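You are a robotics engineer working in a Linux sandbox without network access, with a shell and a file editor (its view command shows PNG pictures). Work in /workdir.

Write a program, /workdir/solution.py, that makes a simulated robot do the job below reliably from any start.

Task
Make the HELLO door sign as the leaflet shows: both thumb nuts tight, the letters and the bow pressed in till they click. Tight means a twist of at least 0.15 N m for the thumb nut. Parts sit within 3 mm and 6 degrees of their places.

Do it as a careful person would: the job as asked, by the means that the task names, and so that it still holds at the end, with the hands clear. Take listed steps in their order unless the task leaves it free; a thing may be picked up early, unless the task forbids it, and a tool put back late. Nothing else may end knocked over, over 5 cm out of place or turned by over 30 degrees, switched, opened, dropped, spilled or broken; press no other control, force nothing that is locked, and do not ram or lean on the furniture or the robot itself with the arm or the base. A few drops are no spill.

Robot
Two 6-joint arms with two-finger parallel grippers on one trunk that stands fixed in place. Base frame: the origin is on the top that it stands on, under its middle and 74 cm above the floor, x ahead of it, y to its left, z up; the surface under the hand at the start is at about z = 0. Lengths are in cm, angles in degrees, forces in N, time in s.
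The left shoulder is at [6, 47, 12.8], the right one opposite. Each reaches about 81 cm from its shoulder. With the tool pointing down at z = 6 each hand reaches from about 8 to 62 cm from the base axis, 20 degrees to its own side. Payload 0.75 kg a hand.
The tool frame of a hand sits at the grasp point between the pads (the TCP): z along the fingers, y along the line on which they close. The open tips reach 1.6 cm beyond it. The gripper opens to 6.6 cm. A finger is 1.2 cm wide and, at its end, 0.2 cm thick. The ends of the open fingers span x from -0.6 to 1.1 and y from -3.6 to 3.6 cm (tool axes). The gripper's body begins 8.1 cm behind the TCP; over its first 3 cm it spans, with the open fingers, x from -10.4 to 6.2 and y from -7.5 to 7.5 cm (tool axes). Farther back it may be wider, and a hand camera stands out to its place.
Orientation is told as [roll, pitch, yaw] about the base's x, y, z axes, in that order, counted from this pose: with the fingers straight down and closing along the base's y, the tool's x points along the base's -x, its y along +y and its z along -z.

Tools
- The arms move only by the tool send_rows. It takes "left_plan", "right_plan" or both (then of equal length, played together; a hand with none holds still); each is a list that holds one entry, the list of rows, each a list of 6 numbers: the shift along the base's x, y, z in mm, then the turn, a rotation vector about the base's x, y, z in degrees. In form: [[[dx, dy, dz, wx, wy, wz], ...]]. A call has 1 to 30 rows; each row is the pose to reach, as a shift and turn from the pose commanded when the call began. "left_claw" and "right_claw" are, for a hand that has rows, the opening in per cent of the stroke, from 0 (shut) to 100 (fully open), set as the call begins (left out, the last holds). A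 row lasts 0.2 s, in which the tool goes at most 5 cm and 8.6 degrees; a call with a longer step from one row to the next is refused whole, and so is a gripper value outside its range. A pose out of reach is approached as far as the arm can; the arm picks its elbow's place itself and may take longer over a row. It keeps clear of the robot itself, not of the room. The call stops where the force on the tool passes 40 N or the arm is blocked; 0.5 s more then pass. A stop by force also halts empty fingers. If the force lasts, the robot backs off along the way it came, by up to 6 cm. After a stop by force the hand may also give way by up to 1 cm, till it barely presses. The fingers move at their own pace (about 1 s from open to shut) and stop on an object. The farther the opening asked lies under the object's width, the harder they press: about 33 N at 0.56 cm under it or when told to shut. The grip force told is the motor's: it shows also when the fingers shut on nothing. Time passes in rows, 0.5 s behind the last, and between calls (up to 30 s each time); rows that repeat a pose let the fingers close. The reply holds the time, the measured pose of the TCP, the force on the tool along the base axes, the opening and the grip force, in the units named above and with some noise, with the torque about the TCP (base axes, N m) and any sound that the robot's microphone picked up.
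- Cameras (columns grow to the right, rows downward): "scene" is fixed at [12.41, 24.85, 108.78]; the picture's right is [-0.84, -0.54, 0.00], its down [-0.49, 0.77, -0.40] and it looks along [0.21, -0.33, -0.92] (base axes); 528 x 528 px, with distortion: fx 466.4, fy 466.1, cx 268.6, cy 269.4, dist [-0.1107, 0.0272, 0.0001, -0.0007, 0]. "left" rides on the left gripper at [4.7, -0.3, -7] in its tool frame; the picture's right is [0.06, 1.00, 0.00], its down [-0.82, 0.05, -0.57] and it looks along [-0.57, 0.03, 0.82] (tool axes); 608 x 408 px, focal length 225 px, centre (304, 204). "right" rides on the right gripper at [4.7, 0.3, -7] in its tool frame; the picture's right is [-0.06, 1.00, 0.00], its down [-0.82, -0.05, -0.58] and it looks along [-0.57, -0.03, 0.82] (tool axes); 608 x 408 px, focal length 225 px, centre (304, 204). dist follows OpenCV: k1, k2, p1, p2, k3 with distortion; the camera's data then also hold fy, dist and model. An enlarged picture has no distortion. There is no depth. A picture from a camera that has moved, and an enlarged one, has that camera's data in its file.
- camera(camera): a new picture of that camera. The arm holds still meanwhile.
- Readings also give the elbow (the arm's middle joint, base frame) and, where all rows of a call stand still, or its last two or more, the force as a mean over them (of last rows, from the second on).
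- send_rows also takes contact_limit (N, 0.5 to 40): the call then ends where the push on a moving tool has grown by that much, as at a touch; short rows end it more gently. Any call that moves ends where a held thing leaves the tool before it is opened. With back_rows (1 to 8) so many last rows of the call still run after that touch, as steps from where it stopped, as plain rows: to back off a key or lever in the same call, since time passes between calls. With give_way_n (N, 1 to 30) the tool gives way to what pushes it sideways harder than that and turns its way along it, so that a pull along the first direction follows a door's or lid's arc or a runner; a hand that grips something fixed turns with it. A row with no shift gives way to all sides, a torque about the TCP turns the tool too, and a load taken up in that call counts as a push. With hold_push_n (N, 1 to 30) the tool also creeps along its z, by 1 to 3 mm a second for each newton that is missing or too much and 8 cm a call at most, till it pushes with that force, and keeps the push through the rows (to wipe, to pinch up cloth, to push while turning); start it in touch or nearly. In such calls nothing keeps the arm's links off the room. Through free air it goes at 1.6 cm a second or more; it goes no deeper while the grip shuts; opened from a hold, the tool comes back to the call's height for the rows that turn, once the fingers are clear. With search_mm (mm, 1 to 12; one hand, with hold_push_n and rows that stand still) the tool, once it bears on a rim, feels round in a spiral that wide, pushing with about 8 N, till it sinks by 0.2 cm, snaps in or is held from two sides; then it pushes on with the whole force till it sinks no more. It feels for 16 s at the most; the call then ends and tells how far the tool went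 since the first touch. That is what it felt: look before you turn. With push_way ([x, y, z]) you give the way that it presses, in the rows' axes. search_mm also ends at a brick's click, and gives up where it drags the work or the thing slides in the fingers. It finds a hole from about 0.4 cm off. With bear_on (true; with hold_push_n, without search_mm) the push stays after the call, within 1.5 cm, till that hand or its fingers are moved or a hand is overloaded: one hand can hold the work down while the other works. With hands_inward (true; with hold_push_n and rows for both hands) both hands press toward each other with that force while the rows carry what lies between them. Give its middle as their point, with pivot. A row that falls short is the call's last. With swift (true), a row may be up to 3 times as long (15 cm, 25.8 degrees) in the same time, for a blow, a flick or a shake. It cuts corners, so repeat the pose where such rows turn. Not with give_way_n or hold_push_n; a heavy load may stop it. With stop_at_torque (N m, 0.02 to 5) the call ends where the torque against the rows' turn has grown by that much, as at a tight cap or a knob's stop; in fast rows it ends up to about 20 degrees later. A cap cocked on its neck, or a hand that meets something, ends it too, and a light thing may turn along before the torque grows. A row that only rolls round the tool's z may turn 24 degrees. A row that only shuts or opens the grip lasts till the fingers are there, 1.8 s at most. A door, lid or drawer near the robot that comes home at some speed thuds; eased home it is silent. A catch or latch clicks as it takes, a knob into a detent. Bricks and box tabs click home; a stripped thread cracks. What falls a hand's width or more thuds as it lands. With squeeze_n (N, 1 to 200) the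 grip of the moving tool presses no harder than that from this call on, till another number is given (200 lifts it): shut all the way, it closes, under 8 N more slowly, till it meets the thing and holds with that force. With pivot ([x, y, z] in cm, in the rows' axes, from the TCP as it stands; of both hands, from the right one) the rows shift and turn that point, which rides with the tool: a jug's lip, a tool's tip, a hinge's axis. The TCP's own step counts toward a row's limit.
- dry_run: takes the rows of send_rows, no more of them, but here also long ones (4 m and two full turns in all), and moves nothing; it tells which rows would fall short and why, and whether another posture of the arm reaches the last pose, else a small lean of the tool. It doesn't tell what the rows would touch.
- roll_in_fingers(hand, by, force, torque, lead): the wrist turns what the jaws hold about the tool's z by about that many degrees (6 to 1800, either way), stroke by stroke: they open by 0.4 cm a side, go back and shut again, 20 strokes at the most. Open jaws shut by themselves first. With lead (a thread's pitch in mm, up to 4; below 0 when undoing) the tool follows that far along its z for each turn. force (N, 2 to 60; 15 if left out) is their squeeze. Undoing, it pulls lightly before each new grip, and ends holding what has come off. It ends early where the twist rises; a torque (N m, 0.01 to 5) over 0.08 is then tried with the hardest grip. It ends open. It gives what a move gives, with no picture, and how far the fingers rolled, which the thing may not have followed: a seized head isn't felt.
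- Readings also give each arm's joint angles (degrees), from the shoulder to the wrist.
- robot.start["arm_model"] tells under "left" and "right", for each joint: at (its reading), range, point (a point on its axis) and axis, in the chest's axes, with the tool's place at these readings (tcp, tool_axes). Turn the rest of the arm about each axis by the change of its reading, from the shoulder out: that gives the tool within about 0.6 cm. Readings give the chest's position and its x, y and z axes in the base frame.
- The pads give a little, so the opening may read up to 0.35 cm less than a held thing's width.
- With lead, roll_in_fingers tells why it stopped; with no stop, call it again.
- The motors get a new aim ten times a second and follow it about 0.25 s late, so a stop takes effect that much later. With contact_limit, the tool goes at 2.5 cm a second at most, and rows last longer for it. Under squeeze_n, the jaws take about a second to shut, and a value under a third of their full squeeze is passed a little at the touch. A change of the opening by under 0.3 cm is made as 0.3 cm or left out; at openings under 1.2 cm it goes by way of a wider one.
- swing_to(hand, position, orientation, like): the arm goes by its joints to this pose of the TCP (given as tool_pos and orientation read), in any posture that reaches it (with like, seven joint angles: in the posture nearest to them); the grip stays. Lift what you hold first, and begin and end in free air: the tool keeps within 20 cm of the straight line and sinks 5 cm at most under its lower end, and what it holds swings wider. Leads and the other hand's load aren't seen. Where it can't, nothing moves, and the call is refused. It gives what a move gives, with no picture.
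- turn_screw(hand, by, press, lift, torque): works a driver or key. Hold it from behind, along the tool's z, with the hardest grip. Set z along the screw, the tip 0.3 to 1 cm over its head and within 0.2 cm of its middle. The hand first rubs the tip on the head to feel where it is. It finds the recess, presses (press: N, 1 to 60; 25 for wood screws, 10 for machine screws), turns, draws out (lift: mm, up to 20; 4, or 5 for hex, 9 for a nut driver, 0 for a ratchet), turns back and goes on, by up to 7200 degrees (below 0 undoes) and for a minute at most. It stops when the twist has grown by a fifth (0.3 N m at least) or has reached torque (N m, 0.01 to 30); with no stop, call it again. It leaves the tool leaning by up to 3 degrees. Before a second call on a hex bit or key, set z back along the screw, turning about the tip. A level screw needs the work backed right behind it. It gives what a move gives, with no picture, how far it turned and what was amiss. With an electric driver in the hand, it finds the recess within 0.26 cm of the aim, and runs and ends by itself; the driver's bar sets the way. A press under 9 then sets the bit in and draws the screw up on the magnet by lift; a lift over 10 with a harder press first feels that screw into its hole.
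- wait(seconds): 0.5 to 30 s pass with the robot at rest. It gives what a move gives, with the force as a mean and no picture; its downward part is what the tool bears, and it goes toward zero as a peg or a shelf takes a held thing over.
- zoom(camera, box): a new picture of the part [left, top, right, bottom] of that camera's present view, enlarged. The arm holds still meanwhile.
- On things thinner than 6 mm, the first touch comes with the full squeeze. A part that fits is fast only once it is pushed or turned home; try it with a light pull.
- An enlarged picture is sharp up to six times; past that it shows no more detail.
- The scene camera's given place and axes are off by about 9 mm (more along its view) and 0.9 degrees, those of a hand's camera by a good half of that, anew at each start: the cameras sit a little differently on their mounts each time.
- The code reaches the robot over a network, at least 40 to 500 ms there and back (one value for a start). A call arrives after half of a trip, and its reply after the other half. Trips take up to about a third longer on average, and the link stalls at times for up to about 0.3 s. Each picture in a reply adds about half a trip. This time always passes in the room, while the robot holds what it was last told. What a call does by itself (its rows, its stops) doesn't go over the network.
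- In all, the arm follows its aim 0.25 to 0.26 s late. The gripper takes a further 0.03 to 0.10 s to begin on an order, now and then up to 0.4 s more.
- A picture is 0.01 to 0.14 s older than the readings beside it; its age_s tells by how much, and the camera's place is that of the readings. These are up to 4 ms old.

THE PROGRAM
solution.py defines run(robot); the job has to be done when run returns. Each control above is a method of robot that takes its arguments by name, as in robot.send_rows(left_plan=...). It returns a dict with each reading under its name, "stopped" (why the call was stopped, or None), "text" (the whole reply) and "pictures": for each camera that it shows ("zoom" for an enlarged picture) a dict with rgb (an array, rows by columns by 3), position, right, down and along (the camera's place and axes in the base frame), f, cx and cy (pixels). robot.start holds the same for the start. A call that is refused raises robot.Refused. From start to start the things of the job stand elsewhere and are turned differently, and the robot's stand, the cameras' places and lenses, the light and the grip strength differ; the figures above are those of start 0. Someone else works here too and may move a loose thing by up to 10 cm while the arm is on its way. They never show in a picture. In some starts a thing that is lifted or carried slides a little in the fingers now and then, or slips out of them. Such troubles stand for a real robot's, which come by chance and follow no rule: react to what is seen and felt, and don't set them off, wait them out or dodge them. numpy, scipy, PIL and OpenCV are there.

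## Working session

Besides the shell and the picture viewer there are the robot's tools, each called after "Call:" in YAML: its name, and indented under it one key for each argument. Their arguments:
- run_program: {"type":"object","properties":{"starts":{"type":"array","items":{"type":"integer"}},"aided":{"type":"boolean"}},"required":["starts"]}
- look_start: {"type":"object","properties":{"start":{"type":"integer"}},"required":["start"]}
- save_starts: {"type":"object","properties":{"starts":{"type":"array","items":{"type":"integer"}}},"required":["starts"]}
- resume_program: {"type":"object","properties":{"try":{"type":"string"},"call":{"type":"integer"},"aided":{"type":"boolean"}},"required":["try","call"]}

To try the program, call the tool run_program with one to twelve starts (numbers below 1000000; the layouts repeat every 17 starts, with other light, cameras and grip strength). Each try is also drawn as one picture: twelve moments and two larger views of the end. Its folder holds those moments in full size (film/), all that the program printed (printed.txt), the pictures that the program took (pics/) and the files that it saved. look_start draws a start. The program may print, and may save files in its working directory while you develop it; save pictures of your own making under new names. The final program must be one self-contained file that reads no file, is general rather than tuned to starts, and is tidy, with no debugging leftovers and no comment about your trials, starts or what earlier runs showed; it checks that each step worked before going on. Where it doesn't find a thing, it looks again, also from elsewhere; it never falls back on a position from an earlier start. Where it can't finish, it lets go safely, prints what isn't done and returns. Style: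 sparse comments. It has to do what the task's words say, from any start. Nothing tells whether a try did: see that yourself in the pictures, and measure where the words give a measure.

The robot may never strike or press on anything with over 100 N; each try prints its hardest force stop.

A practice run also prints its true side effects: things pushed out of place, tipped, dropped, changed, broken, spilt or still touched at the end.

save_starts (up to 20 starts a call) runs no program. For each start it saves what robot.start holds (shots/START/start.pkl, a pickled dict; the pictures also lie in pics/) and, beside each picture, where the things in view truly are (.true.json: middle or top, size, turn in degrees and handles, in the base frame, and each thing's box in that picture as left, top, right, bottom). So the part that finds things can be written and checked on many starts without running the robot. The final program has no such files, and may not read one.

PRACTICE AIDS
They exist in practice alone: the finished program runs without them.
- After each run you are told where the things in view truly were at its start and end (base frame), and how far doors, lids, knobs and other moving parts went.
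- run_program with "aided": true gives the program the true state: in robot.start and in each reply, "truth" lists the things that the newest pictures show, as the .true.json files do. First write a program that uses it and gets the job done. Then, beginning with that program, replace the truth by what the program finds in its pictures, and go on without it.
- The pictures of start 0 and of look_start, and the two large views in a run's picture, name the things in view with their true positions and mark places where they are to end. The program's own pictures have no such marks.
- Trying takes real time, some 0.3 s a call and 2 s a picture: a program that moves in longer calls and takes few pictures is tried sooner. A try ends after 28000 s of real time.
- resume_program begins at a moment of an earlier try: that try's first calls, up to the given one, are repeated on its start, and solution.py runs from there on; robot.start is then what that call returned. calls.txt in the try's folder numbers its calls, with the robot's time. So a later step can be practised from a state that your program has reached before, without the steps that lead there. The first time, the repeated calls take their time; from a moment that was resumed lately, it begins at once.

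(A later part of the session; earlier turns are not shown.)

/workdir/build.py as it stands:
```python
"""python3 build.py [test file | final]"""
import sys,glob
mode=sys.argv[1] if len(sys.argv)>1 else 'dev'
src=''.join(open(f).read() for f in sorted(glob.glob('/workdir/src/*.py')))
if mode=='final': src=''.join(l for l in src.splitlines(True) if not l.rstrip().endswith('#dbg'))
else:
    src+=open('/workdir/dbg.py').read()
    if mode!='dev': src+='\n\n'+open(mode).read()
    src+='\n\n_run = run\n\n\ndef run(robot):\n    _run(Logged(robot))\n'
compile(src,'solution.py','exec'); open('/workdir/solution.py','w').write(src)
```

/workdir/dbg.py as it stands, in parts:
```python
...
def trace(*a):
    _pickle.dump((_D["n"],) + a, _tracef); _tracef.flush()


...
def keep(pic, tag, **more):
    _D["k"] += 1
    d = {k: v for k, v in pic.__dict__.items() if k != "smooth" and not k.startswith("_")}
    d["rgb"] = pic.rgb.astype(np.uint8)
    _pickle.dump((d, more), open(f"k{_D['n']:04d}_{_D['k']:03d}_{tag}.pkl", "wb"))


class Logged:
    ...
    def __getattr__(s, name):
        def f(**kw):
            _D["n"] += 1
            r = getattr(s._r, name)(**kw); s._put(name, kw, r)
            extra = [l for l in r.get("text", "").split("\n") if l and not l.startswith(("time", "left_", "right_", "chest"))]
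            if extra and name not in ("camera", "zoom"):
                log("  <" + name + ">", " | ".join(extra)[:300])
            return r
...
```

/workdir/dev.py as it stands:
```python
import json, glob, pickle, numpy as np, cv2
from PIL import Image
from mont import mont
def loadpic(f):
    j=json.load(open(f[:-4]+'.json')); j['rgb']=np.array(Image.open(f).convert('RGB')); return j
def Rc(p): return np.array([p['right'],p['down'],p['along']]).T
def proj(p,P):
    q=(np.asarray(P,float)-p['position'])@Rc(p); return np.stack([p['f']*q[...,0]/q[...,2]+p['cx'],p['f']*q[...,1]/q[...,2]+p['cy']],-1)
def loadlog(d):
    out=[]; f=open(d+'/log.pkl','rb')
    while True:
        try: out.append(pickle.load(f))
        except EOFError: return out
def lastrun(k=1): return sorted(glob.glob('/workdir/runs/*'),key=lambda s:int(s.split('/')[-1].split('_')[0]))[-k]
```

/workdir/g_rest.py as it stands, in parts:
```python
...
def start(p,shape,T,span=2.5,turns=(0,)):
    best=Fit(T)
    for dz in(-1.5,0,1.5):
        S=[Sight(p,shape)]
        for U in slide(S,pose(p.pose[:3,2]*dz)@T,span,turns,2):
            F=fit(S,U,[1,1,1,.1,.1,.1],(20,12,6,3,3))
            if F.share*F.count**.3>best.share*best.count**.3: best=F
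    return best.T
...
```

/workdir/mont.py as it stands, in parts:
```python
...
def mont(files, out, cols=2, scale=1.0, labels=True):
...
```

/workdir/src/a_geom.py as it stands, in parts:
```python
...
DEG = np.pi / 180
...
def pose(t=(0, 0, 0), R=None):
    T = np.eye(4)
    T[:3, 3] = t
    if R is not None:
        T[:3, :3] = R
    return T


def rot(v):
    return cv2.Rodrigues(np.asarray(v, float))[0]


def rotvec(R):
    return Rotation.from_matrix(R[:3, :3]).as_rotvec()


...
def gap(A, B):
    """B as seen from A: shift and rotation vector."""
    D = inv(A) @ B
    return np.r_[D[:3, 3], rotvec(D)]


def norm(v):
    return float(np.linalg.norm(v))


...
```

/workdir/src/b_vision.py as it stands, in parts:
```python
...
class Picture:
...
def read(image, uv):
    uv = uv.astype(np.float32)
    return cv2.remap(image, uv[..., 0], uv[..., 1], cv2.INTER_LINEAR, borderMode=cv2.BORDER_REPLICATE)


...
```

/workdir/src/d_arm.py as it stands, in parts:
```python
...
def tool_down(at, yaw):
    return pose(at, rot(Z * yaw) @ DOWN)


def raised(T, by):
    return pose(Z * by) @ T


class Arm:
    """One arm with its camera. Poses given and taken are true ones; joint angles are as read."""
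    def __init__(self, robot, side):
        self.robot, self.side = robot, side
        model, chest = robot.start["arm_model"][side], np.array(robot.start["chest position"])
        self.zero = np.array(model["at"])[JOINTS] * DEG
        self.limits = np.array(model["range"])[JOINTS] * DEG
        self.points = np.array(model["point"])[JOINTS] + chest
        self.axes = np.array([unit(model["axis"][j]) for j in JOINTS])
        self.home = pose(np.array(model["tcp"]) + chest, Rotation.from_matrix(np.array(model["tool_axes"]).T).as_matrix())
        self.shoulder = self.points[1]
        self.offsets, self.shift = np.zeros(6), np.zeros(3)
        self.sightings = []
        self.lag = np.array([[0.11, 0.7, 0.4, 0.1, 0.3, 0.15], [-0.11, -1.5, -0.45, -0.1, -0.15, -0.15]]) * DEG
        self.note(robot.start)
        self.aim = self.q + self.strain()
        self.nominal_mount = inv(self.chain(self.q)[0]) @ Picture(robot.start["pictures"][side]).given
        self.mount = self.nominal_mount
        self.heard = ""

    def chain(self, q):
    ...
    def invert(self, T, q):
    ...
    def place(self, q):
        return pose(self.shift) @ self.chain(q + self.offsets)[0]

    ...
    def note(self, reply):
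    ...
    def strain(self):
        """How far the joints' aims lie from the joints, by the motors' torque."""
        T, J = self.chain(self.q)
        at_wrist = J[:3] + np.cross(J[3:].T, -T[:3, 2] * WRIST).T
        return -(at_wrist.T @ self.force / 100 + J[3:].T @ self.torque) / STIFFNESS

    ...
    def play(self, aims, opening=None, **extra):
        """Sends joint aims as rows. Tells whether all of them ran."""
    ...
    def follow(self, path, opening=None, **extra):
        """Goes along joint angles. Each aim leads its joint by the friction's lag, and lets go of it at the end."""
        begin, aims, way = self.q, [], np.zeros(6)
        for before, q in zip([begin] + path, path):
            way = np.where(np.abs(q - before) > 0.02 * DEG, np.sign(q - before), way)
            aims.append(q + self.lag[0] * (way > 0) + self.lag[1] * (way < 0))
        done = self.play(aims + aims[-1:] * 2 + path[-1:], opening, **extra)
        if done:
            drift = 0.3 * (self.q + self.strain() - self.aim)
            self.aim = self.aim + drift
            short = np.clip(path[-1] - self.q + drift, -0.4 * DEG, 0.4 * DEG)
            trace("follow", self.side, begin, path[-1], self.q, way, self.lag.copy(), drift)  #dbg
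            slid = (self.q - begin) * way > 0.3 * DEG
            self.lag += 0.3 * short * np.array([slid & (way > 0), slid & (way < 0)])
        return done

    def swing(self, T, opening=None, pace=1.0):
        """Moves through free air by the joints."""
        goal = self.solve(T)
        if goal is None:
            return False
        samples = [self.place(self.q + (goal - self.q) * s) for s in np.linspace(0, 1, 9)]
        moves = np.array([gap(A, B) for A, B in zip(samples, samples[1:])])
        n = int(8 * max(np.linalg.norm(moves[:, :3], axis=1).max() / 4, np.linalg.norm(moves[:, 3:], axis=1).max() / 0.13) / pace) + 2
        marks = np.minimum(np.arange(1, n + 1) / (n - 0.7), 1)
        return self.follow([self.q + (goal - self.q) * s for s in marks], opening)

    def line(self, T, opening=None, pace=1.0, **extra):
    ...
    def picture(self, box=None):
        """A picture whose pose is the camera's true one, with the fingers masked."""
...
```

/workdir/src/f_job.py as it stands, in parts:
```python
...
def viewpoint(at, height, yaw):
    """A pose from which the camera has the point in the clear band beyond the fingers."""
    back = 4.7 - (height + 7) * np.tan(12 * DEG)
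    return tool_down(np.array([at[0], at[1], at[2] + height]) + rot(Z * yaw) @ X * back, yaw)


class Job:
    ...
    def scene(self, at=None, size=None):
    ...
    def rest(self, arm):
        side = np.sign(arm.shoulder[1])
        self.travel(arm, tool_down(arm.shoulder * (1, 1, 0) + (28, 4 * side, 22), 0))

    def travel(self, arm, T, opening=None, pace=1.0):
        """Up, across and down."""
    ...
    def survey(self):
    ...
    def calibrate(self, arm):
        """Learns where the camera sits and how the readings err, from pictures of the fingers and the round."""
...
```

```bash
cd /workdir && cat runs/007_start0/log.txt runs/007_start1/log.txt; ls runs/007_start0; cat >> devv.py <<'E'
def kept(f):
    d,more=pickle.load(open(f,'rb')); p=Picture.__new__(Picture); p.__dict__.update(d); p.rgb=p.rgb.astype(np.float32); p.smooth=cv2.GaussianBlur(p.rgb,(0,0),.7); p.more=more; return p
def traces(d):
    out=[]; f=open(d+'/trace.pkl','rb')
    while True:
        try: out.append(pickle.load(f))
        except EOFError: return out
E
python3 - <<'E'
from devv import *
mont([kept(f).rgb.astype(np.uint8) for f in sorted(glob.glob('runs/007_start1/k*.pkl'))]+sorted(glob.glob('runs/007_start1/o*.jpg')),'v/a.png',4,.64)
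for t in traces('runs/007_start1'):
    n,_,side,b,goal,q,way,lag,drift=t; print(n,side[0],way.astype(int),((q-goal)/DEG).round(2),(drift/DEG).round(2))
E
```

```text
[2 0s] round 0.99 [38.23 -9.2   1.29] -89.34
[5 5s]   <send_rows> right joints allow a turn about the tool's z of: [170.0, -170.0]
[7 7s]   <send_rows> right joints allow a turn about the tool's z of: [170.0, -170.0]
[8 7s] right mount 0.99 [-0.04 -0.12  1.35  0.   -0.01 -0.  ]
[8 7s] right round 0.99 347 [-0.63 -0.83  0.11  0.52  1.23  2.38] [0.09 0.13 0.08]
[9 11s]   <send_rows> right joints allow a turn about the tool's z of: [240.0, -100.0]
[10 11s] right round 0.99 356 [-0.06  0.05 -0.03 -0.22  0.05 -0.02] [0.08 0.1  0.08]
[11 17s]   <send_rows> right joints allow a turn about the tool's z of: [100.0, -240.0]
[12 17s] right round 0.98 326 [ 0.05 -0.05 -0.03  0.2  -0.27 -0.01] [0.11 0.12 0.07]
[12 17s] right offsets [-0.32  0.01 -0.01 -0.38  1.17  2.12] [ 0.73  0.22 -0.  ]
[13 22s]   <send_rows> right joints allow a turn about the tool's z of: [240.0, -100.0]
[15 24s]   <send_rows> right joints allow a turn about the tool's z of: [270.0, -70.0]
[17 29s]   <send_rows> right joints allow a turn about the tool's z of: [180.0, -160.0]
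[18 33s]   <send_rows> left joints allow a turn about the tool's z of: [170.0, -170.0]
[20 35s]   <send_rows> left joints allow a turn about the tool's z of: [170.0, -170.0]
[21 35s] left mount 0.99 [ 0.06  0.44 -0.07 -0.    0.   -0.  ]
[21 35s] left round 0.95 262 [-0.78 -1.21 -0.24 -3.2  -0.22 -1.08] [0.2  0.17 0.12]
[22 39s]   <send_rows> left joints allow a turn about the tool's z of: [240.0, -100.0]
[23 39s] left round 0.99 228 [-0.01  0.04 -0.03 -0.11 -0.12 -0.03] [0.22 0.28 0.12]
[24 45s]   <send_rows> left joints allow a turn about the tool's z of: [100.0, -240.0]
[25 45s] left round 0.98 252 [ 0.02 -0.06  0.01  0.17 -0.13  0.01] [0.16 0.18 0.08]
[25 45s] left offsets [ 0.31  0.04  0.04 -2.97 -1.29  1.82] [-0.49 -0.95 -0.04]
[26 48s]   <send_rows> left joints allow a turn about the tool's z of: [120.0, -220.0]
[28 51s]   <send_rows> left joints allow a turn about the tool's z of: [100.0, -240.0]
[2 0s] round 1.0 [36.7  -9.9   1.68] -89.13
[5 4s]   <send_rows> right joints allow a turn about the tool's z of: [170.0, -170.0]
[7 6s]   <send_rows> right joints allow a turn about the tool's z of: [170.0, -170.0]
[8 6s] right mount 1.0 [-0.55  0.42  0.06 -0.01 -0.01 -0.01]
[8 6s] right round 0.98 340 [-2.85  0.47  0.55  0.82  5.25 -0.19] [0.11 0.14 0.09]
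[9 10s]   <send_rows> right joints allow a turn about the tool's z of: [240.0, -100.0]
[10 10s] right round 0.99 339 [-0.05  0.2  -0.03 -0.    0.05 -0.07] [0.09 0.12 0.08]
[11 16s]   <send_rows> right joints allow a turn about the tool's z of: [100.0, -240.0]
[12 16s] right round 0.97 308 [ 0.03 -0.05  0.01  0.08 -0.26  0.02] [0.13 0.15 0.08]
[12 16s] right offsets [ 0.57  0.07  0.03 -2.72  4.38  0.93] [ 0.23 -0.48 -0.  ]
[13 21s]   <send_rows> right joints allow a turn about the tool's z of: [240.0, -100.0]
[15 24s]   <send_rows> right joints allow a turn about the tool's z of: [270.0, -70.0]
[17 28s]   <send_rows> right joints allow a turn about the tool's z of: [180.0, -160.0]
[18 32s]   <send_rows> left joints allow a turn about the tool's z of: [170.0, -170.0]
[20 34s]   <send_rows> left joints allow a turn about the tool's z of: [170.0, -170.0]
[21 34s] left mount 0.92 [-0.03  0.48 -0.55 -0.    0.   -0.  ]
[21 34s] left round 0.91 241 [-0.38  0.97  0.16  3.03  0.44 -2.77] [0.21 0.22 0.14]
[22 38s]   <send_rows> left joints allow a turn about the tool's z of: [240.0, -100.0]
[23 38s] left round 0.98 229 [ 0.1   0.02 -0.01 -0.11 -0.08 -0.02] [0.24 0.27 0.12]
[24 44s]   <send_rows> left joints allow a turn about the tool's z of: [100.0, -240.0]
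[25 44s] left round 0.98 274 [ 0.06 -0.02  0.04  0.14 -0.21 -0.  ] [0.13 0.17 0.08]
[25 44s] left offsets [-0.54 -0.08 -0.09  2.88  1.2   1.87] [-0.41 -0.76  0.05]
[26 47s]   <send_rows> left joints allow a turn about the tool's z of: [120.0, -220.0]
[28 49s]   <send_rows> left joints allow a turn about the tool's z of: [100.0, -240.0]
calls.txt
film
film.png
k0003_001_sceneL.pkl
k0004_002_sceneR.pkl
k0014_006_handR.pkl
k0016_007_handR.pkl
k0027_011_handL.pkl
k0029_012_handL.pkl
log.pkl
log.txt
o0008_003.jpg
o0010_004.jpg
o0012_005.jpg
o0021_008.jpg
o0023_009.jpg
o0025_010.jpg
pics
printed.txt
solution.py
trace.pkl
5 r [ 1  1  1  0 -1 -1] [ 0.03  0.12  1.44  0.31 -0.56 -0.05] [ 0.02  0.1   0.29  0.12 -0.09 -0.02]
9 r [ 0  1 -1  1 -1 -1] [-0.32  0.58 -0.14  0.87  0.75 -0.22] [-0.13  0.38 -0.09  0.28  0.28 -0.1 ]
11 r [ 0 -1  0 -1 -1  1] [ 0.45  0.14 -0.67 -1.14  1.38  0.79] [ 0.22  0.29 -0.33 -0.31  0.48  0.31]
13 r [-1 -1  1  1  1 -1] [-0.62  1.06 -2.01  0.88  1.71 -0.62] [-0.16  0.38 -0.53  0.24  0.46 -0.19]
15 r [-1 -1  1 -1 -1 -1] [-0.52  0.32 -1.2   0.96  1.16 -0.52] [-0.18  0.17 -0.3   0.27  0.33 -0.17]
17 r [ 1 -1  1 -1 -1  1] [ 0.02 -0.15 -0.49 -0.45  0.6  -0.14] [ 0.07  0.01 -0.18 -0.16  0.2   0.01]
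18 l [ 1  1 -1  0 -1  0] [ 0.31  0.39  0.47  0.1  -0.37  0.41] [ 0.06  0.11  0.07  0.02 -0.04  0.06]
22 l [-1  1 -1 -1  1  1] [ 0.38  0.63 -0.74 -0.89  0.86  0.34] [ 0.07  0.38 -0.32 -0.3   0.29  0.11]
24 l [ 0 -1  1  1 -1 -1] [-0.27  0.64 -1.29  0.96  1.84 -0.32] [-0.07  0.41 -0.52  0.31  0.6  -0.14]
26 l [-1 -1 -1 -1  1  1] [-0.37  1.29 -2.27  0.49  1.43 -0.26] [-0.1   0.46 -0.62  0.18  0.46 -0.1 ]
28 l [-1 -1  1 -1 -1 -1] [-0.28  0.33 -1.42  0.33  1.14 -0.27] [-0.06  0.26 -0.49  0.1   0.4  -0.08]
```

View /workdir/v/a.png

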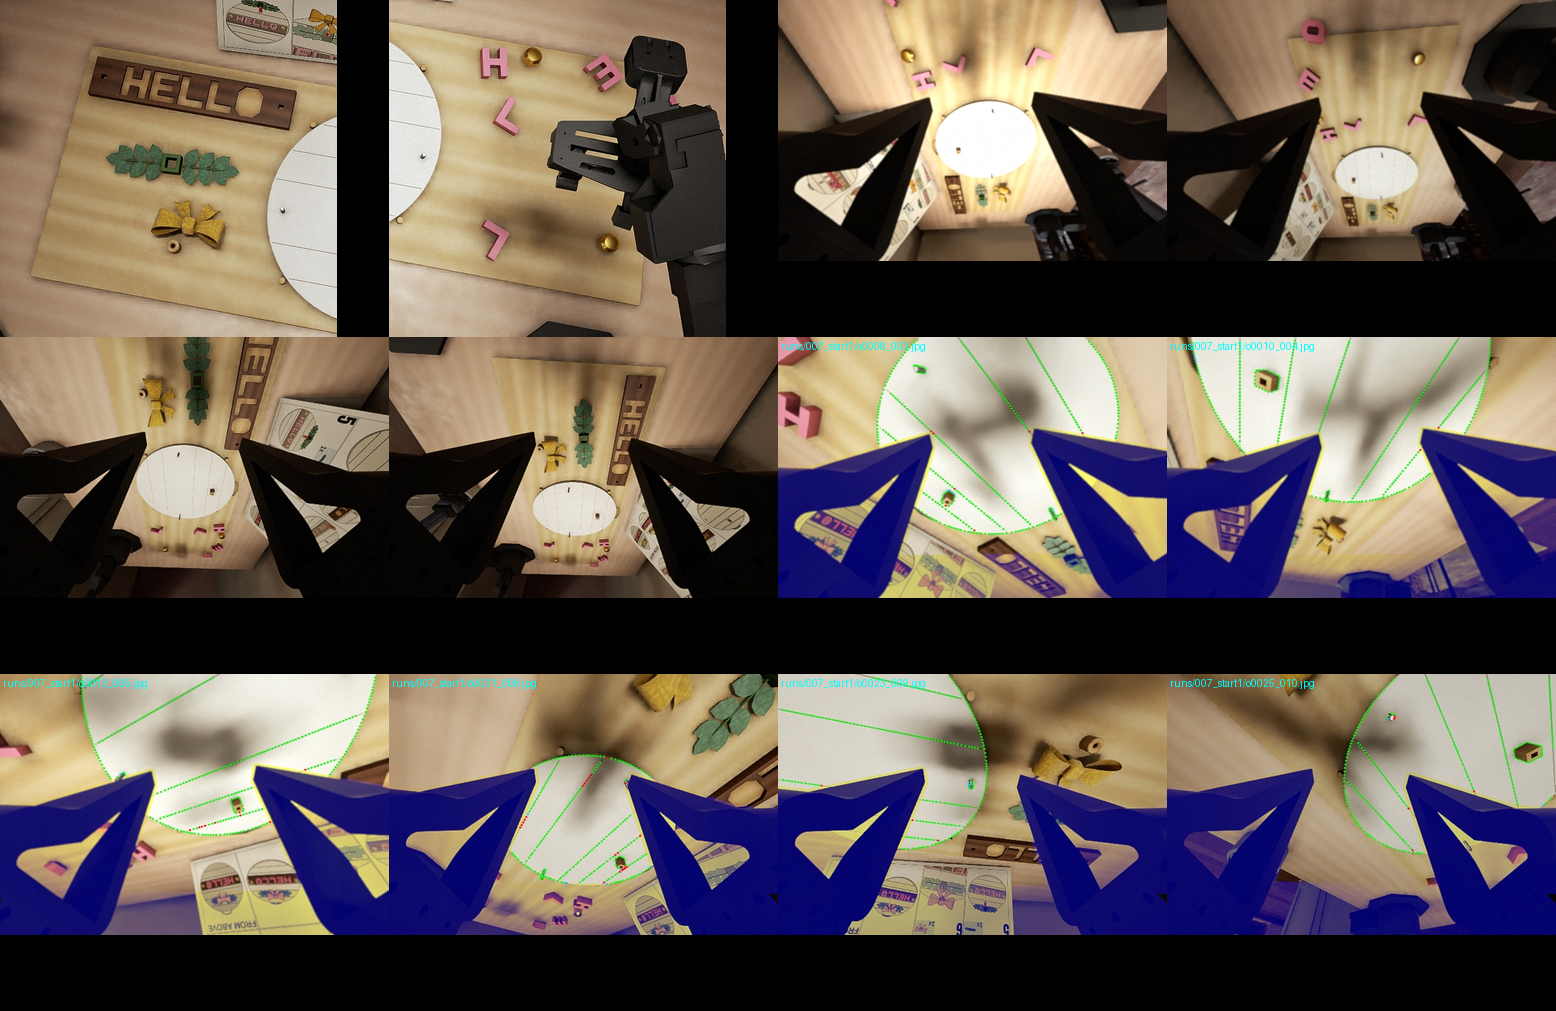

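```bash
cd /workdir && sed -i 's/"right_", "chest"))/"right_", "chest", "right joints allow", "left joints allow"))/' dbg.py && cat > an3.py <<'E'
from devv import *
class R: pass
for d in ('runs/005_start2','runs/007_start1'):
    L=loadlog(d); st=L[0][2]; rb=R(); rb.start=pickle.load(open('shots/%s/start.pkl'%d.split('start')[1],'rb')); a=Arm(rb,'right')
    C=a.chain(a.aim)[0]; k=0
    for n,kw,r in L[1:]:
        if 'right_plan' not in kw: continue
        row=np.array(kw['right_plan'][0][-1]); C=pose(C[:3,3]+row[:3]/10,rot(row[3:]*DEG)@C[:3,:3]); a.note(r)
        A=a.chain(a.q+a.strain())[0]; k+=1
        if 8<k<34 or '007' in d: print(k,row.round(0),'aim-dead',(A[:3,3]-C[:3,3]).round(2),(rotvec(A[:3,:3]@C[:3,:3].T)/DEG).round(1),r['stopped'])
E
python3 an3.py
```

```text
9 [123.  77.  42. -10.   4. -59.] aim-dead [-1.39 -0.99 -1.56] [-0.6  0.2  6.1] None
10 [ 1.  0.  2.  0. -1. -0.] aim-dead [-1.43 -0.92 -1.74] [-0.7  0.5  6.2] None
11 [ 4. -9. -2.  0. -1. -0.] aim-dead [-1.24 -0.93 -1.24] [-0.3 -0.4  6. ] None
12 [  2. -12.  -0.   1.  -0.   1.] aim-dead [-1.57 -0.73 -1.47] [-0.2 -0.2  6.4] None
13 [-0.  2. -1. -0. -0. -1.] aim-dead [-1.36 -0.91 -1.39] [-0.2 -0.2  6.1] None
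14 [9. 3. 0. 1. 1. 0.] aim-dead [-1.34 -1.02 -1.78] [-0.7  0.3  5.8] None
15 [ -9.   8. -18.   1.  -1.   1.] aim-dead [-1.31 -0.93 -1.15] [-0.4 -0.6  6.1] None
16 [ -1. -99.  70.  11.  -8.  38.] aim-dead [-1.15 -0.87 -1.24] [-0.1 -1.2  5.5] None
17 [-7.  2. -5. -0.  1.  0.] aim-dead [-1.23 -1.03 -1.11] [ 0.4 -1.2  5.7] None
18 [ 8.  5. 15.  0.  0. -0.] aim-dead [-1.24 -0.94 -1.13] [ 0.2 -1.1  5.9] None
19 [-1. -4. -1. -0. -0.  0.] aim-dead [-1.36 -0.79 -1.19] [-0.  -0.8  6.1] None
20 [10. 13.  9.  1.  1.  0.] aim-dead [-1.32 -0.87 -1.18] [ 0.1 -0.8  5.5] None
21 [ 5.  7. -9.  2. -2.  0.] aim-dead [-1.27 -0.98 -0.99] [-0.  -1.   5.6] None
22 [ 6.  3. -3.  0. -1. -0.] aim-dead [-1.31 -0.93 -1.1 ] [-0.2 -1.5  6. ] None
23 [-27. -30. -58.  -2.  10. -37.] aim-dead [-1.31 -0.8  -0.77] [-0.5 -1.7  5.9] None
24 [ 1.  4. -5.  0.  3.  3.] aim-dead [-1.42 -0.97 -0.93] [-0.  -1.5  5.1] None
25 [-1. -0. -2.  0. -1. -0.] aim-dead [-1.33 -0.99 -0.89] [-0.4 -1.6  5.7] None
26 [ 2.  1. -3.  0.  0. -0.] aim-dead [-1.44 -1.03 -1.1 ] [-0.8 -1.4  5.7] None
27 [ 1.  3. -0.  0.  0.  0.] aim-dead [-1.42 -1.06 -1.15] [-0.2 -1.3  5.6] None
28 [ 4. -3.  1.  0. -0. -0.] aim-dead [-1.45 -0.94 -1.11] [-0.3 -1.6  5.9] None
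29 [-1.  0.  1.  0.  0.  0.] aim-dead [-1.55 -0.94 -1.16] [-0.3 -1.7  5.9] None
30 [-13.  16.   8.   1. -12.  56.] aim-dead [-1.5  -1.07 -1.53] [ 0.5 -0.3  5.6] None
31 [-2.  1. -1.  0. -0.  0.] aim-dead [-1.43 -0.94 -1.34] [ 0.7 -0.5  5.7] None
32 [-4.  2.  1. -0.  0. -0.] aim-dead [-1.43 -0.99 -1.19] [ 0.8 -0.9  6. ] None
33 [-2. -4. -1.  0. -2.  1.] aim-dead [-1.35 -1.02 -1.19] [ 0.7 -0.6  6.2] None
1 [  47.  233. -222.    0.   -0.   50.] aim-dead [-0.35 -0.16 -0.74] [-0.5  0.9  0. ] None
2 [0. 0. 0. 0. 0. 0.] aim-dead [-0.35 -0.12 -0.5 ] [-0.3  0.8 -0.1] None
3 [17. 35.  4.  4. -4. 70.] aim-dead [-0.18 -0.23 -1.11] [-1.2  1.8 -0.2] None
4 [   1.    1.    3.    1.   12. -139.] aim-dead [-0.39  0.   -0.75] [-1.   0.2 -0.1] None
5 [  33. -255.  151.   -4.  -10.  110.] aim-dead [ 0.07 -0.03 -0.43] [0.3 1.4 0.2] None
6 [   3. -167.   -0.   -2.   -2.   -0.] aim-dead [-0.09 -0.12 -0.34] [0.9 1.1 0.1] None
7 [-40.  16. -61.   7.   3. -90.] aim-dead [-0.13 -0.14 -0.19] [ 0.2 -0.1  0.2] None
```

```bash
cd /workdir && cat > an3.py <<'E'
from devv import *
class R: pass
for d in ('runs/007_start1','runs/007_start0'):
  for h in ('right','left'):
    L=loadlog(d); st=L[0][2]; rb=R(); rb.start=pickle.load(open('shots/%s/start.pkl'%d.split('start')[1],'rb')); a=Arm(rb,h)
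    C=a.chain(a.q)[0]; k=0; print(d,h,'start strain',(a.strain()/DEG).round(2), a.force,a.torque)
    for n,kw,r in L[1:]:
        if h+'_plan' not in kw: continue
        P=np.array(kw[h+'_plan'][0]); ap=lambda row:pose(C[:3,3]+row[:3]/10,rot(row[3:]*DEG)@C[:3,:3])
        C2=ap(P[-2]); C=ap(P[-1]); a.note(r); k+=1
        q2=a.invert(C2,a.q); q1=a.invert(C,a.q)
        print(k,len(P),'peak',((q2-a.q)/DEG).round(1),'end',((q1-a.q)/DEG).round(1),'strain',(a.strain()/DEG).round(1),(a.q/DEG).round(0)[1:5])
E
python3 an3.py | sed 's/  */ /g'
```

```text
runs/007_start1 right start strain [ 0.06 -0.08 0.07 0.03 -0. 0.11] [1. 0. 1.] [-0.03 -0.01 0.02]
1 13 peak [ 0. 0.6 -1.1 -0.3 0.4 -0.2] end [-0.1 -0.1 -1.5 -0.3 0.6 -0. ] strain [ 0. 0.2 -0.5 0.1 0.2 0. ] [18. 86. 0. 77.]
2 2 peak [-0.1 -0.1 -1.4 -0.3 0.5 -0. ] end [-0.1 -0.1 -1.4 -0.3 0.5 -0. ] strain [ 0. -0. -0.5 0.1 0.2 0.1] [18. 86. 0. 77.]
3 14 peak [ 0.1 0.1 -0.7 -0.5 -0.6 -0.2] end [ 0.1 -0.6 -0.3 -0.6 -0.6 -0.1] strain [-0.1 0.7 -0.2 0.1 0.2 -0.1] [22. 78. 4. 76.]
4 23 peak [-0.3 -1. -1.4 0.5 0.5 -0.5] end [-0.3 0.5 -1.3 0.6 0.6 -0.7] strain [ 0.3 0.8 -0.4 0.1 0.2 0.2] [22. 77. 2. 77.]
5 19 peak [ 0.4 -2. 0.6 -0.8 -0.5 0.3] end [ 0.5 -0.5 0.3 -0.8 -0.8 0.4] strain [ 0.1 0.2 0.2 -0.1 -0.2 -0. ] [-3. 82. 4. 97.]
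6 9 peak [ 0.6 -1.8 0.5 -0.8 -0.9 0.5] end [ 0.6 -0.2 0.1 -0.9 -0.8 0.5] strain [-0.1 0.3 0.2 -0.1 -0. -0. ] [-6. 86. 4. 96.]
7 17 peak [ 0.8 -1.1 -0.3 -0.4 0.2 1. ] end [ 0.7 0.5 -0.8 -0.4 0.4 0.9] strain [ 0.2 0.2 -0.1 -0.1 0.1 0.2] [-15. 107. 2. 84.]
runs/007_start1 left start strain [-0.15 -0.1 -0.05 0.01 0. -0.17] [ 0.1 -0.8 -0.4] [0.01 0. 0.03]
1 18 peak [-0.1 0.6 -1.3 -0.1 0.4 -0.3] end [-0.3 -0.1 -0.8 -0.1 0.5 -0.3] strain [-0.1 -0. -0.2 -0. 0.2 -0.2] [28. 70. 0. 83.]
2 2 peak [-0.3 -0.1 -0.8 -0. 0.4 -0.3] end [-0.3 -0.1 -0.8 -0. 0.4 -0.3] strain [-0. 0.2 -0.2 -0.1 0.2 0.3] [28. 70. 0. 83.]
3 14 peak [-0.5 0.2 -0.3 0.8 -0.3 -0.2] end [-0.4 -0.4 0.3 0.9 -0.6 -0.3] strain [-0.2 0.6 -0.3 -0.1 0.1 0. ] [32. 63. -4. 85.]
4 23 peak [ 0.3 -1.7 0.5 -0.9 -0.7 0.2] end [ 0.3 -0.2 0.1 -1. -0.7 0.3] strain [ 0. 0.7 -0.4 0.1 0.1 -0.1] [32. 62. -2. 86.]
5 11 peak [ 0.4 -2.3 0.5 -0.8 -0.3 0.4] end [ 0.5 -0.8 1. -0.9 -0.5 0.3] strain [ 0. 0.2 0.2 0.1 0.1 -0.1] [ 18. 55. -2. 106.]
6 8 peak [ 0.5 -2.1 1.4 -0.8 -0.9 0.4] end [ 0.5 -0.5 1. -0.8 -0.9 0.5] strain [ 0.1 0.5 -0.2 0. 0.2 0. ] [ 1. 78. -3. 100.]
runs/007_start0 right start strain [ 0.06 0.15 0.06 0. -0.01 -0.17] [-0.2 -0.3 0.5] [ 0. 0.01 -0.03]
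1 13 peak [ 0.2 0.8 -1.6 -0.3 0.6 -0. ] end [ 0.1 0.1 -1.2 -0.3 0.7 0.1] strain [-0.1 0.4 0. -0. -0. -0.2] [21. 81. 0. 78.]
2 2 peak [ 0.1 0.1 -1.2 -0.4 0.7 0.2] end [ 0.1 0.1 -1.2 -0.4 0.7 0.2] strain [-0. 0.2 0. 0.1 0.2 0.1] [21. 81. 0. 78.]
3 14 peak [ 0.4 -0.2 -0.1 -0.9 -0.7 0.5] end [ 0.3 -0.9 0.5 -0.9 -1. 0.6] strain [-0.1 -0.2 0.2 -0. -0.2 -0. ] [24. 75. 2. 81.]
4 23 peak [-0.3 -1.6 -0.5 0.6 0.1 -0.2] end [-0.3 -0.1 -0.8 0.7 0.1 -0.4] strain [-0.4 0.2 -0.6 -0. 0. 0.1] [24. 75. -1. 81.]
5 19 peak [ 0.2 -1.9 1. -0.7 -0.5 -0.1] end [ 0.3 -0.4 0.6 -0.8 -0.7 -0.1] strain [-0.2 0.5 0.1 0. 0.1 0.1] [-5. 85. 1. 99.]
6 9 peak [ 0.3 -2.1 1.6 -0.8 -1.9 -0. ] end [ 0.5 -0.5 1.1 -0.8 -1.8 0.1] strain [-0.2 0.5 -0.1 -0. -0.1 -0.1] [ -7. 87. 1. 100.]
7 17 peak [ 0.4 -0.8 0.1 -0.4 0.1 0.4] end [ 0.2 0.8 -0.6 -0.4 0.3 0.4] strain [-0.1 0.4 -0.2 -0.1 0. 0.2] [-16. 108. -0. 87.]
runs/007_start0 left start strain [-0.02 -0. -0.02 -0.05 -0.01 -0.06] [-0.2 -0.1 -0.2] [-0.03 0.01 0.01]
1 18 peak [-0.1 0.9 -1.6 0. 0.3 -0.2] end [-0.2 0.2 -1.1 0. 0.4 -0.2] strain [-0.1 0.3 -0.3 -0. 0.1 -0.3] [28. 70. 0. 83.]
2 2 peak [-0.2 0.2 -1. 0. 0.3 -0.2] end [-0.2 0.2 -1. 0. 0.3 -0.2] strain [-0.1 0.2 -0.3 -0.1 0.1 -0.1] [28. 70. 0. 83.]
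3 14 peak [-0.4 0.1 -0.7 0.7 -0.1 -0.4] end [-0.3 -0.7 -0.1 0.6 -0.4 -0.5] strain [ 0.1 -0.2 0.2 -0. -0.1 -0.1] [32. 63. 2. 88.]
4 23 peak [ 0.2 -1.4 -0.5 -0.8 -0.1 0.1] end [ 0.2 0.1 -0.9 -1.1 -0. 0.3] strain [-0.1 0.4 0. 0. -0.3 0.1] [32. 63. 4. 88.]
5 11 peak [ 0.2 -2.5 0.7 -0.8 -0.5 0.3] end [ 0.3 -1. 1.2 -0.7 -0.7 0.2] strain [-0.3 0.2 0.1 0. 0.2 -0.1] [ 19. 54. 3. 109.]
6 8 peak [ 0.3 -1.6 0.9 -0.9 -0.8 0.1] end [ 0.4 0. 0.5 -0.7 -0.7 0.2] strain [-0.2 0.5 -0.1 0.1 0.2 -0.1] [ 1. 77. 3. 103.]
```

```bash
cd /workdir && python3 - <<'E'
s=open('src/d_arm.py').read()
a=s.index("        done = self.play(aims + aims[-1:] * 2"); b=s.index("    def swing")
s=s[:a]+'''        done = self.play(aims + aims[-1:] * 2 + path[-1:], opening, **extra)
        if done:
            trace("follow", self.side, begin, path[-1], self.q, way, self.lag.copy(), gap(self.place(path[-1]), self.tool))  #dbg
            self.learn(way, self.q - path[-1], norm(path[-1] - begin))
        return done

    def learn(self, way, beyond, distance):
        """Shares each joint's miss between its aim, as we reckon it, and its friction."""
        for j in np.flatnonzero(way):
            doubt = self.doubt[j] + np.diag([(0.03 * DEG + 0.015 * distance) ** 2, (0.01 * DEG) ** 2])
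            sense = np.array([1, -way[j]])
            gain = doubt @ sense / (sense @ doubt @ sense + (0.13 * DEG) ** 2)
            self.doubt[j] = doubt - np.outer(gain, sense @ doubt)
            self.aim[j] += gain[0] * beyond[j]
            self.lag[:, j] = np.maximum(np.abs(self.lag[:, j]) + gain[1] * beyond[j], 0) * (1, -1)

    def lose_aim(self):
        self.aim = self.q + self.strain()
        self.doubt[:, 0, 0] += (0.6 * DEG) ** 2

'''+s[b:]
s=s.replace('''        self.aim = self.q + self.strain()
        self.nominal''','''        self.doubt = np.array([np.diag([0, (0.15 * band) ** 2]) for band in self.lag[0] - self.lag[1]])
        self.lose_aim()
        self.nominal''')
s=s.replace('''                self.aim = self.q + self.strain()
                return False''','''                self.lose_aim()
                return False''')
open('src/d_arm.py','w').write(s)
E
cat > x1.py <<'E'
def run(robot):
    j=Job(robot); j.survey()
    keep(j.scene(np.array([38,20,0]),24),'sceneL'); keep(j.scene(np.array([38,-42,0]),24),'sceneR')
    j.calibrate(j.right)
    rng=np.random.default_rng(0); a=j.right
    for k in range(3):
        T=tool_down((rng.uniform(33,44),rng.uniform(-20,0),7),rng.choice([-1,1])*np.pi/2); a.swing(T)
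        for i in range(3): a.line(T)
        a.line(raised(T,-1.5))
        for i in range(2): a.line(raised(T,-1.5))
    for y in (-36,-50):
        j.travel(j.right,viewpoint((38,y,1),27,np.pi/2)); keep(j.right.picture(),'handR')
    j.rest(j.right)
    j.calibrate(j.left)
    for y in (24,):
        j.travel(j.left,viewpoint((38,y,1),27,-np.pi/2)); keep(j.left.picture(),'handL')
E
python3 build.py x1.py
```

```text
(no output)
```

Call:
run_program:
  starts: [2,4,6,7,10,12,15]

```text
start 2: the program ran to its end; ended at 85 s after 50 calls; force stops 0; side effects: none; picture: runs/008_start2/film.png
truly, at the start (base frame, cm): sign plank middle [50.5, 20.5, 1.5], turned -90.0 degrees; leaf spray middle [39.5, 21.0, 1.7], turned -86.0 degrees; thumb nut middle [36.0, -34.4, 2.0], turned -151.0 degrees; thumb nut middle [32.8, -42.9, 2.0], turned 10.0 degrees; h-shaped letter middle [28.2, -49.3, 1.8], turned -95.0 degrees; e-shaped letter middle [37.3, -27.8, 1.8], turned 97.0 degrees; l-shaped letter middle [50.7, -51.9, 1.8], turned -113.0 degrees; l-shaped letter middle [18.1, -42.1, 0.9], turned -168.0 degrees; o-shaped letter middle [42.0, -41.6, 1.8], turned 52.0 degrees; yellow bow middle [24.7, 22.6, 2.2], turned 178.0 degrees
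truly, at the end (base frame, cm): sign plank middle [50.5, 20.5, 1.5], turned -90.0 degrees; leaf spray middle [39.5, 21.0, 1.7], turned -86.0 degrees; thumb nut middle [36.0, -34.4, 2.0], turned -151.0 degrees; thumb nut middle [32.8, -42.9, 2.0], turned 10.0 degrees; h-shaped letter middle [28.2, -49.3, 1.8], turned -95.0 degrees; e-shaped letter middle [37.3, -27.8, 1.8], turned 97.0 degrees; l-shaped letter middle [50.7, -51.9, 1.8], turned -113.0 degrees; l-shaped letter middle [18.1, -42.1, 0.9], turned -168.0 degrees; o-shaped letter middle [42.0, -41.6, 1.8], turned 52.0 degrees; yellow bow middle [24.7, 22.6, 2.2], turned 178.0 degrees; door round middle [38.4, -9.0, 2.5], turned -90.0 degrees

start 4: the program ran to its end; ended at 93 s after 50 calls; force stops 0; side effects: none; picture: runs/008_start4/film.png
truly, at the start (base frame, cm): sign plank middle [49.3, 21.6, 1.5], turned 93.0 degrees; leaf spray middle [36.0, 12.9, 1.7], turned -51.0 degrees; thumb nut middle [52.4, -35.5, 2.0], turned 153.0 degrees; thumb nut middle [35.2, -35.5, 2.0], turned -178.0 degrees; h-shaped letter middle [35.9, -55.6, 1.8], turned -42.0 degrees; e-shaped letter middle [23.4, -36.3, 1.8], turned 179.0 degrees; l-shaped letter middle [40.6, -38.9, 1.8], turned -154.0 degrees; l-shaped letter middle [53.8, -55.3, 1.8], turned 169.0 degrees; o-shaped letter middle [27.9, -55.4, 1.8], turned 6.0 degrees; yellow bow middle [19.8, 11.9, 2.5], turned 178.0 degrees; door round middle [38.4, -14.0, 2.5], turned -90.0 degrees; sign board middle [38.0, -14.0, 1.4], turned -90.0 degrees
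truly, at the end (base frame, cm): sign plank middle [49.3, 21.6, 1.5], turned 93.0 degrees; leaf spray middle [36.0, 12.9, 1.7], turned -51.0 degrees; thumb nut middle [52.4, -35.5, 2.0], turned 153.0 degrees; thumb nut middle [35.2, -35.5, 2.0], turned -178.0 degrees; h-shaped letter middle [35.9, -55.6, 1.8], turned -42.0 degrees; e-shaped letter middle [23.4, -36.3, 1.8], turned 179.0 degrees; l-shaped letter middle [40.6, -38.9, 1.8], turned -154.0 degrees; l-shaped letter middle [53.8, -55.3, 1.8], turned 169.0 degrees; o-shaped letter middle [27.9, -55.4, 1.8], turned 6.0 degrees; yellow bow middle [19.8, 11.9, 2.5], turned 178.0 degrees; door round middle [38.4, -14.0, 2.5], turned -90.0 degrees; sign board middle [38.0, -14.0, 1.4], turned -90.0 degrees

start 6: the program ran to its end; ended at 90 s after 49 calls; force stops 0; side effects: none; picture: runs/008_start6/film.png
truly, at the start (base frame, cm): sign plank middle [56.5, 28.2, 1.3], turned -94.0 degrees; leaf spray middle [41.9, 17.4, 1.7], turned 91.0 degrees; thumb nut middle [25.6, -46.7, 2.0], turned -98.0 degrees; thumb nut middle [47.6, -52.4, 2.0], turned -175.0 degrees; h-shaped letter middle [18.2, -31.3, 1.3], turned -125.0 degrees; e-shaped letter middle [56.3, -28.6, 1.6], turned 30.0 degrees; l-shaped letter middle [47.0, -31.1, 1.8], turned 55.0 degrees; l-shaped letter middle [40.1, -51.2, 1.8], turned 71.0 degrees; o-shaped letter middle [50.1, -41.4, 1.8], turned 58.0 degrees; yellow bow middle [20.5, 13.6, 1.6], turned 52.0 degrees; door round middle [38.4, -9.0, 2.5], turned -90.0 degrees; sign board middle [38.0, -9.0, 1.4], turned -90.0 degrees
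truly, at the end (base frame, cm): sign plank middle [56.5, 28.2, 1.3], turned -94.0 degrees; leaf spray middle [41.9, 17.4, 1.7], turned 91.0 degrees; thumb nut middle [25.6, -46.7, 2.0], turned -98.0 degrees; thumb nut middle [47.6, -52.4, 2.0], turned -175.0 degrees; h-shaped letter middle [18.2, -31.3, 1.3], turned -125.0 degrees; e-shaped letter middle [56.3, -28.6, 1.6], turned 30.0 degrees; l-shaped letter middle [47.0, -31.1, 1.8], turned 55.0 degrees; l-shaped letter middle [40.1, -51.2, 1.8], turned 71.0 degrees; o-shaped letter middle [50.1, -41.4, 1.8], turned 58.0 degrees; yellow bow middle [20.5, 13.6, 1.6], turned 52.0 degrees; door round middle [38.4, -9.0, 2.5], turned -90.0 degrees

start 7: the program ran to its end; ended at 94 s after 50 calls; force stops 0; side effects: none; picture: runs/008_start7/film.png
truly, at the start (base frame, cm): sign plank middle [50.5, 28.2, 1.5], turned -91.0 degrees; leaf spray middle [36.5, 18.0, 1.7], turned 77.0 degrees; thumb nut middle [40.7, -40.1, 2.0], turned 176.0 degrees; thumb nut middle [19.2, -33.4, 1.1], turned -118.0 degrees; h-shaped letter middle [30.2, -46.2, 1.8], turned 97.0 degrees; e-shaped letter middle [37.5, -32.5, 1.8], turned -98.0 degrees; l-shaped letter middle [30.8, -30.3, 1.8], turned -48.0 degrees; l-shaped letter middle [54.1, -46.6, 1.8], turned 121.0 degrees; o-shaped letter middle [35.6, -39.3, 1.8], turned 85.0 degrees; yellow bow middle [19.9, 17.0, 1.6], turned 59.0 degrees; door round middle [38.4, -9.0, 2.5], turned -90.0 degrees; sign board middle [38.0, -9.0, 1.4], turned -90.0 degrees
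truly, at the end (base frame, cm): sign plank middle [50.5, 28.2, 1.5], turned -91.0 degrees; leaf spray middle [36.5, 18.0, 1.7], turned 77.0 degrees; thumb nut middle [40.7, -40.1, 2.0], turned 176.0 degrees; thumb nut middle [19.2, -33.4, 1.1], turned -118.0 degrees; h-shaped letter middle [30.2, -46.2, 1.8], turned 97.0 degrees; e-shaped letter middle [37.5, -32.5, 1.8], turned -98.0 degrees; l-shaped letter middle [30.8, -30.3, 1.8], turned -48.0 degrees; l-shaped letter middle [54.1, -46.6, 1.8], turned 121.0 degrees; o-shaped letter middle [35.6, -39.3, 1.8], turned 85.0 degrees; yellow bow middle [19.9, 17.0, 1.6], turned 59.0 degrees; door round middle [38.4, -9.0, 2.5], turned -90.0 degrees; sign board middle [38.0, -9.0, 1.4], turned -90.0 degrees

start 10: the program ran to its end; ended at 97 s after 50 calls; force stops 0; side effects: none; picture: runs/008_start10/film.png
truly, at the start (base frame, cm): sign plank middle [50.5, 20.5, 1.5], turned -90.0 degrees; leaf spray middle [39.5, 21.0, 1.7], turned -86.0 degrees; thumb nut middle [43.9, -29.4, 2.0], turned -34.0 degrees; thumb nut middle [36.3, -47.9, 2.0], turned -142.0 degrees; h-shaped letter middle [22.4, -29.1, 1.8], turned -23.0 degrees; e-shaped letter middle [42.1, -51.2, 1.8], turned -19.0 degrees; l-shaped letter middle [19.2, -37.3, 1.4], turned 105.0 degrees; l-shaped letter middle [26.3, -45.8, 1.8], turned 122.0 degrees; o-shaped letter middle [57.2, -34.0, 1.4], turned -72.0 degrees; yellow bow middle [26.0, 13.4, 2.6], turned 104.0 degrees; door round middle [38.4, -9.0, 2.5], turned -90.0 degrees; sign board middle [38.0, -9.0, 1.4], turned -90.0 degrees
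truly, at the end (base frame, cm): sign plank middle [50.5, 20.5, 1.5], turned -90.0 degrees; leaf spray middle [39.5, 21.0, 1.7], turned -86.0 degrees; thumb nut middle [43.9, -29.4, 2.0], turned -34.0 degrees; thumb nut middle [36.3, -47.9, 2.0], turned -142.0 degrees; h-shaped letter middle [22.4, -29.1, 1.8], turned -23.0 degrees; e-shaped letter middle [42.1, -51.2, 1.8], turned -19.0 degrees; l-shaped letter middle [19.2, -37.3, 1.4], turned 105.0 degrees; l-shaped letter middle [26.3, -45.8, 1.8], turned 122.0 degrees; o-shaped letter middle [57.2, -34.0, 1.4], turned -72.0 degrees; yellow bow middle [26.0, 13.4, 2.6], turned 104.0 degrees; door round middle [38.4, -9.0, 2.5], turned -90.0 degrees

start 12: the program ran to its end; ended at 99 s after 51 calls; force stops 0; side effects: none; picture: runs/008_start12/film.png
truly, at the start (base frame, cm): sign plank middle [50.5, 20.5, 1.5], turned -90.0 degrees; leaf spray middle [39.5, 21.0, 1.7], turned -86.0 degrees; thumb nut middle [36.5, -34.6, 2.0], turned 90.0 degrees; thumb nut middle [19.2, -27.8, 1.1], turned 22.0 degrees; h-shaped letter middle [36.0, -47.3, 1.8], turned -129.0 degrees; e-shaped letter middle [44.3, -56.6, 1.4], turned 6.0 degrees; l-shaped letter middle [25.3, -29.6, 1.8], turned 0.0 degrees; l-shaped letter middle [51.5, -30.6, 1.8], turned 76.0 degrees; o-shaped letter middle [52.5, -40.7, 1.8], turned 50.0 degrees; yellow bow middle [23.1, 19.1, 3.1], turned 139.0 degrees; door round middle [38.4, -9.0, 2.5], turned -90.0 degrees; sign board middle [38.0, -9.0, 1.4], turned -90.0 degrees; door sign leaflet middle [69.3, -11.4, 13.3], turned -90.0 degrees
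truly, at the end (base frame, cm): sign plank middle [50.5, 20.5, 1.5], turned -90.0 degrees; leaf spray middle [39.5, 21.0, 1.7], turned -86.0 degrees; thumb nut middle [36.5, -34.6, 2.0], turned 90.0 degrees; thumb nut middle [19.2, -27.8, 1.1], turned 22.0 degrees; h-shaped letter middle [36.0, -47.3, 1.8], turned -129.0 degrees; e-shaped letter middle [44.3, -56.6, 1.4], turned 6.0 degrees; l-shaped letter middle [25.3, -29.6, 1.8], turned 0.0 degrees; l-shaped letter middle [51.5, -30.6, 1.8], turned 76.0 degrees; o-shaped letter middle [52.5, -40.7, 1.8], turned 50.0 degrees; yellow bow middle [23.1, 19.1, 3.1], turned 139.0 degrees; door round middle [38.4, -9.0, 2.5], turned -90.0 degrees; sign board middle [38.0, -9.0, 1.4], turned -90.0 degrees

start 15: the program ran to its end; ended at 88 s after 50 calls; force stops 0; side effects: none; picture: runs/008_start15/film.png
truly, at the start (base frame, cm): sign plank middle [56.2, 27.5, 1.5], turned -179.0 degrees; leaf spray middle [34.5, 17.6, 1.7], turned -88.0 degrees; thumb nut middle [38.7, -47.0, 2.0], turned -81.0 degrees; thumb nut middle [20.8, -30.8, 2.0], turned 154.0 degrees; h-shaped letter middle [53.3, -47.4, 1.8], turned 132.0 degrees; e-shaped letter middle [43.1, -55.6, 1.6], turned 123.0 degrees; l-shaped letter middle [49.1, -38.4, 1.8], turned 103.0 degrees; l-shaped letter middle [38.9, -37.8, 1.8], turned 36.0 degrees; o-shaped letter middle [21.4, -43.4, 1.8], turned -122.0 degrees; yellow bow middle [20.8, 12.2, 2.5], turned -179.0 degrees; door round middle [38.4, -9.0, 2.5], turned -90.0 degrees; sign board middle [38.0, -9.0, 1.4], turned -90.0 degrees
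truly, at the end (base frame, cm): sign plank middle [56.2, 27.5, 1.5], turned -179.0 degrees; leaf spray middle [34.5, 17.6, 1.7], turned -88.0 degrees; thumb nut middle [38.7, -47.0, 2.0], turned -81.0 degrees; thumb nut middle [20.8, -30.8, 2.0], turned 154.0 degrees; h-shaped letter middle [53.3, -47.4, 1.8], turned 132.0 degrees; e-shaped letter middle [43.1, -55.6, 1.6], turned 123.0 degrees; l-shaped letter middle [49.1, -38.4, 1.8], turned 103.0 degrees; l-shaped letter middle [38.9, -37.8, 1.8], turned 36.0 degrees; o-shaped letter middle [21.4, -43.4, 1.8], turned -122.0 degrees; yellow bow middle [20.8, 12.2, 2.5], turned -179.0 degrees; door round middle [38.4, -9.0, 2.5], turned -90.0 degrees; sign board middle [38.0, -9.0, 1.4], turned -90.0 degrees
```

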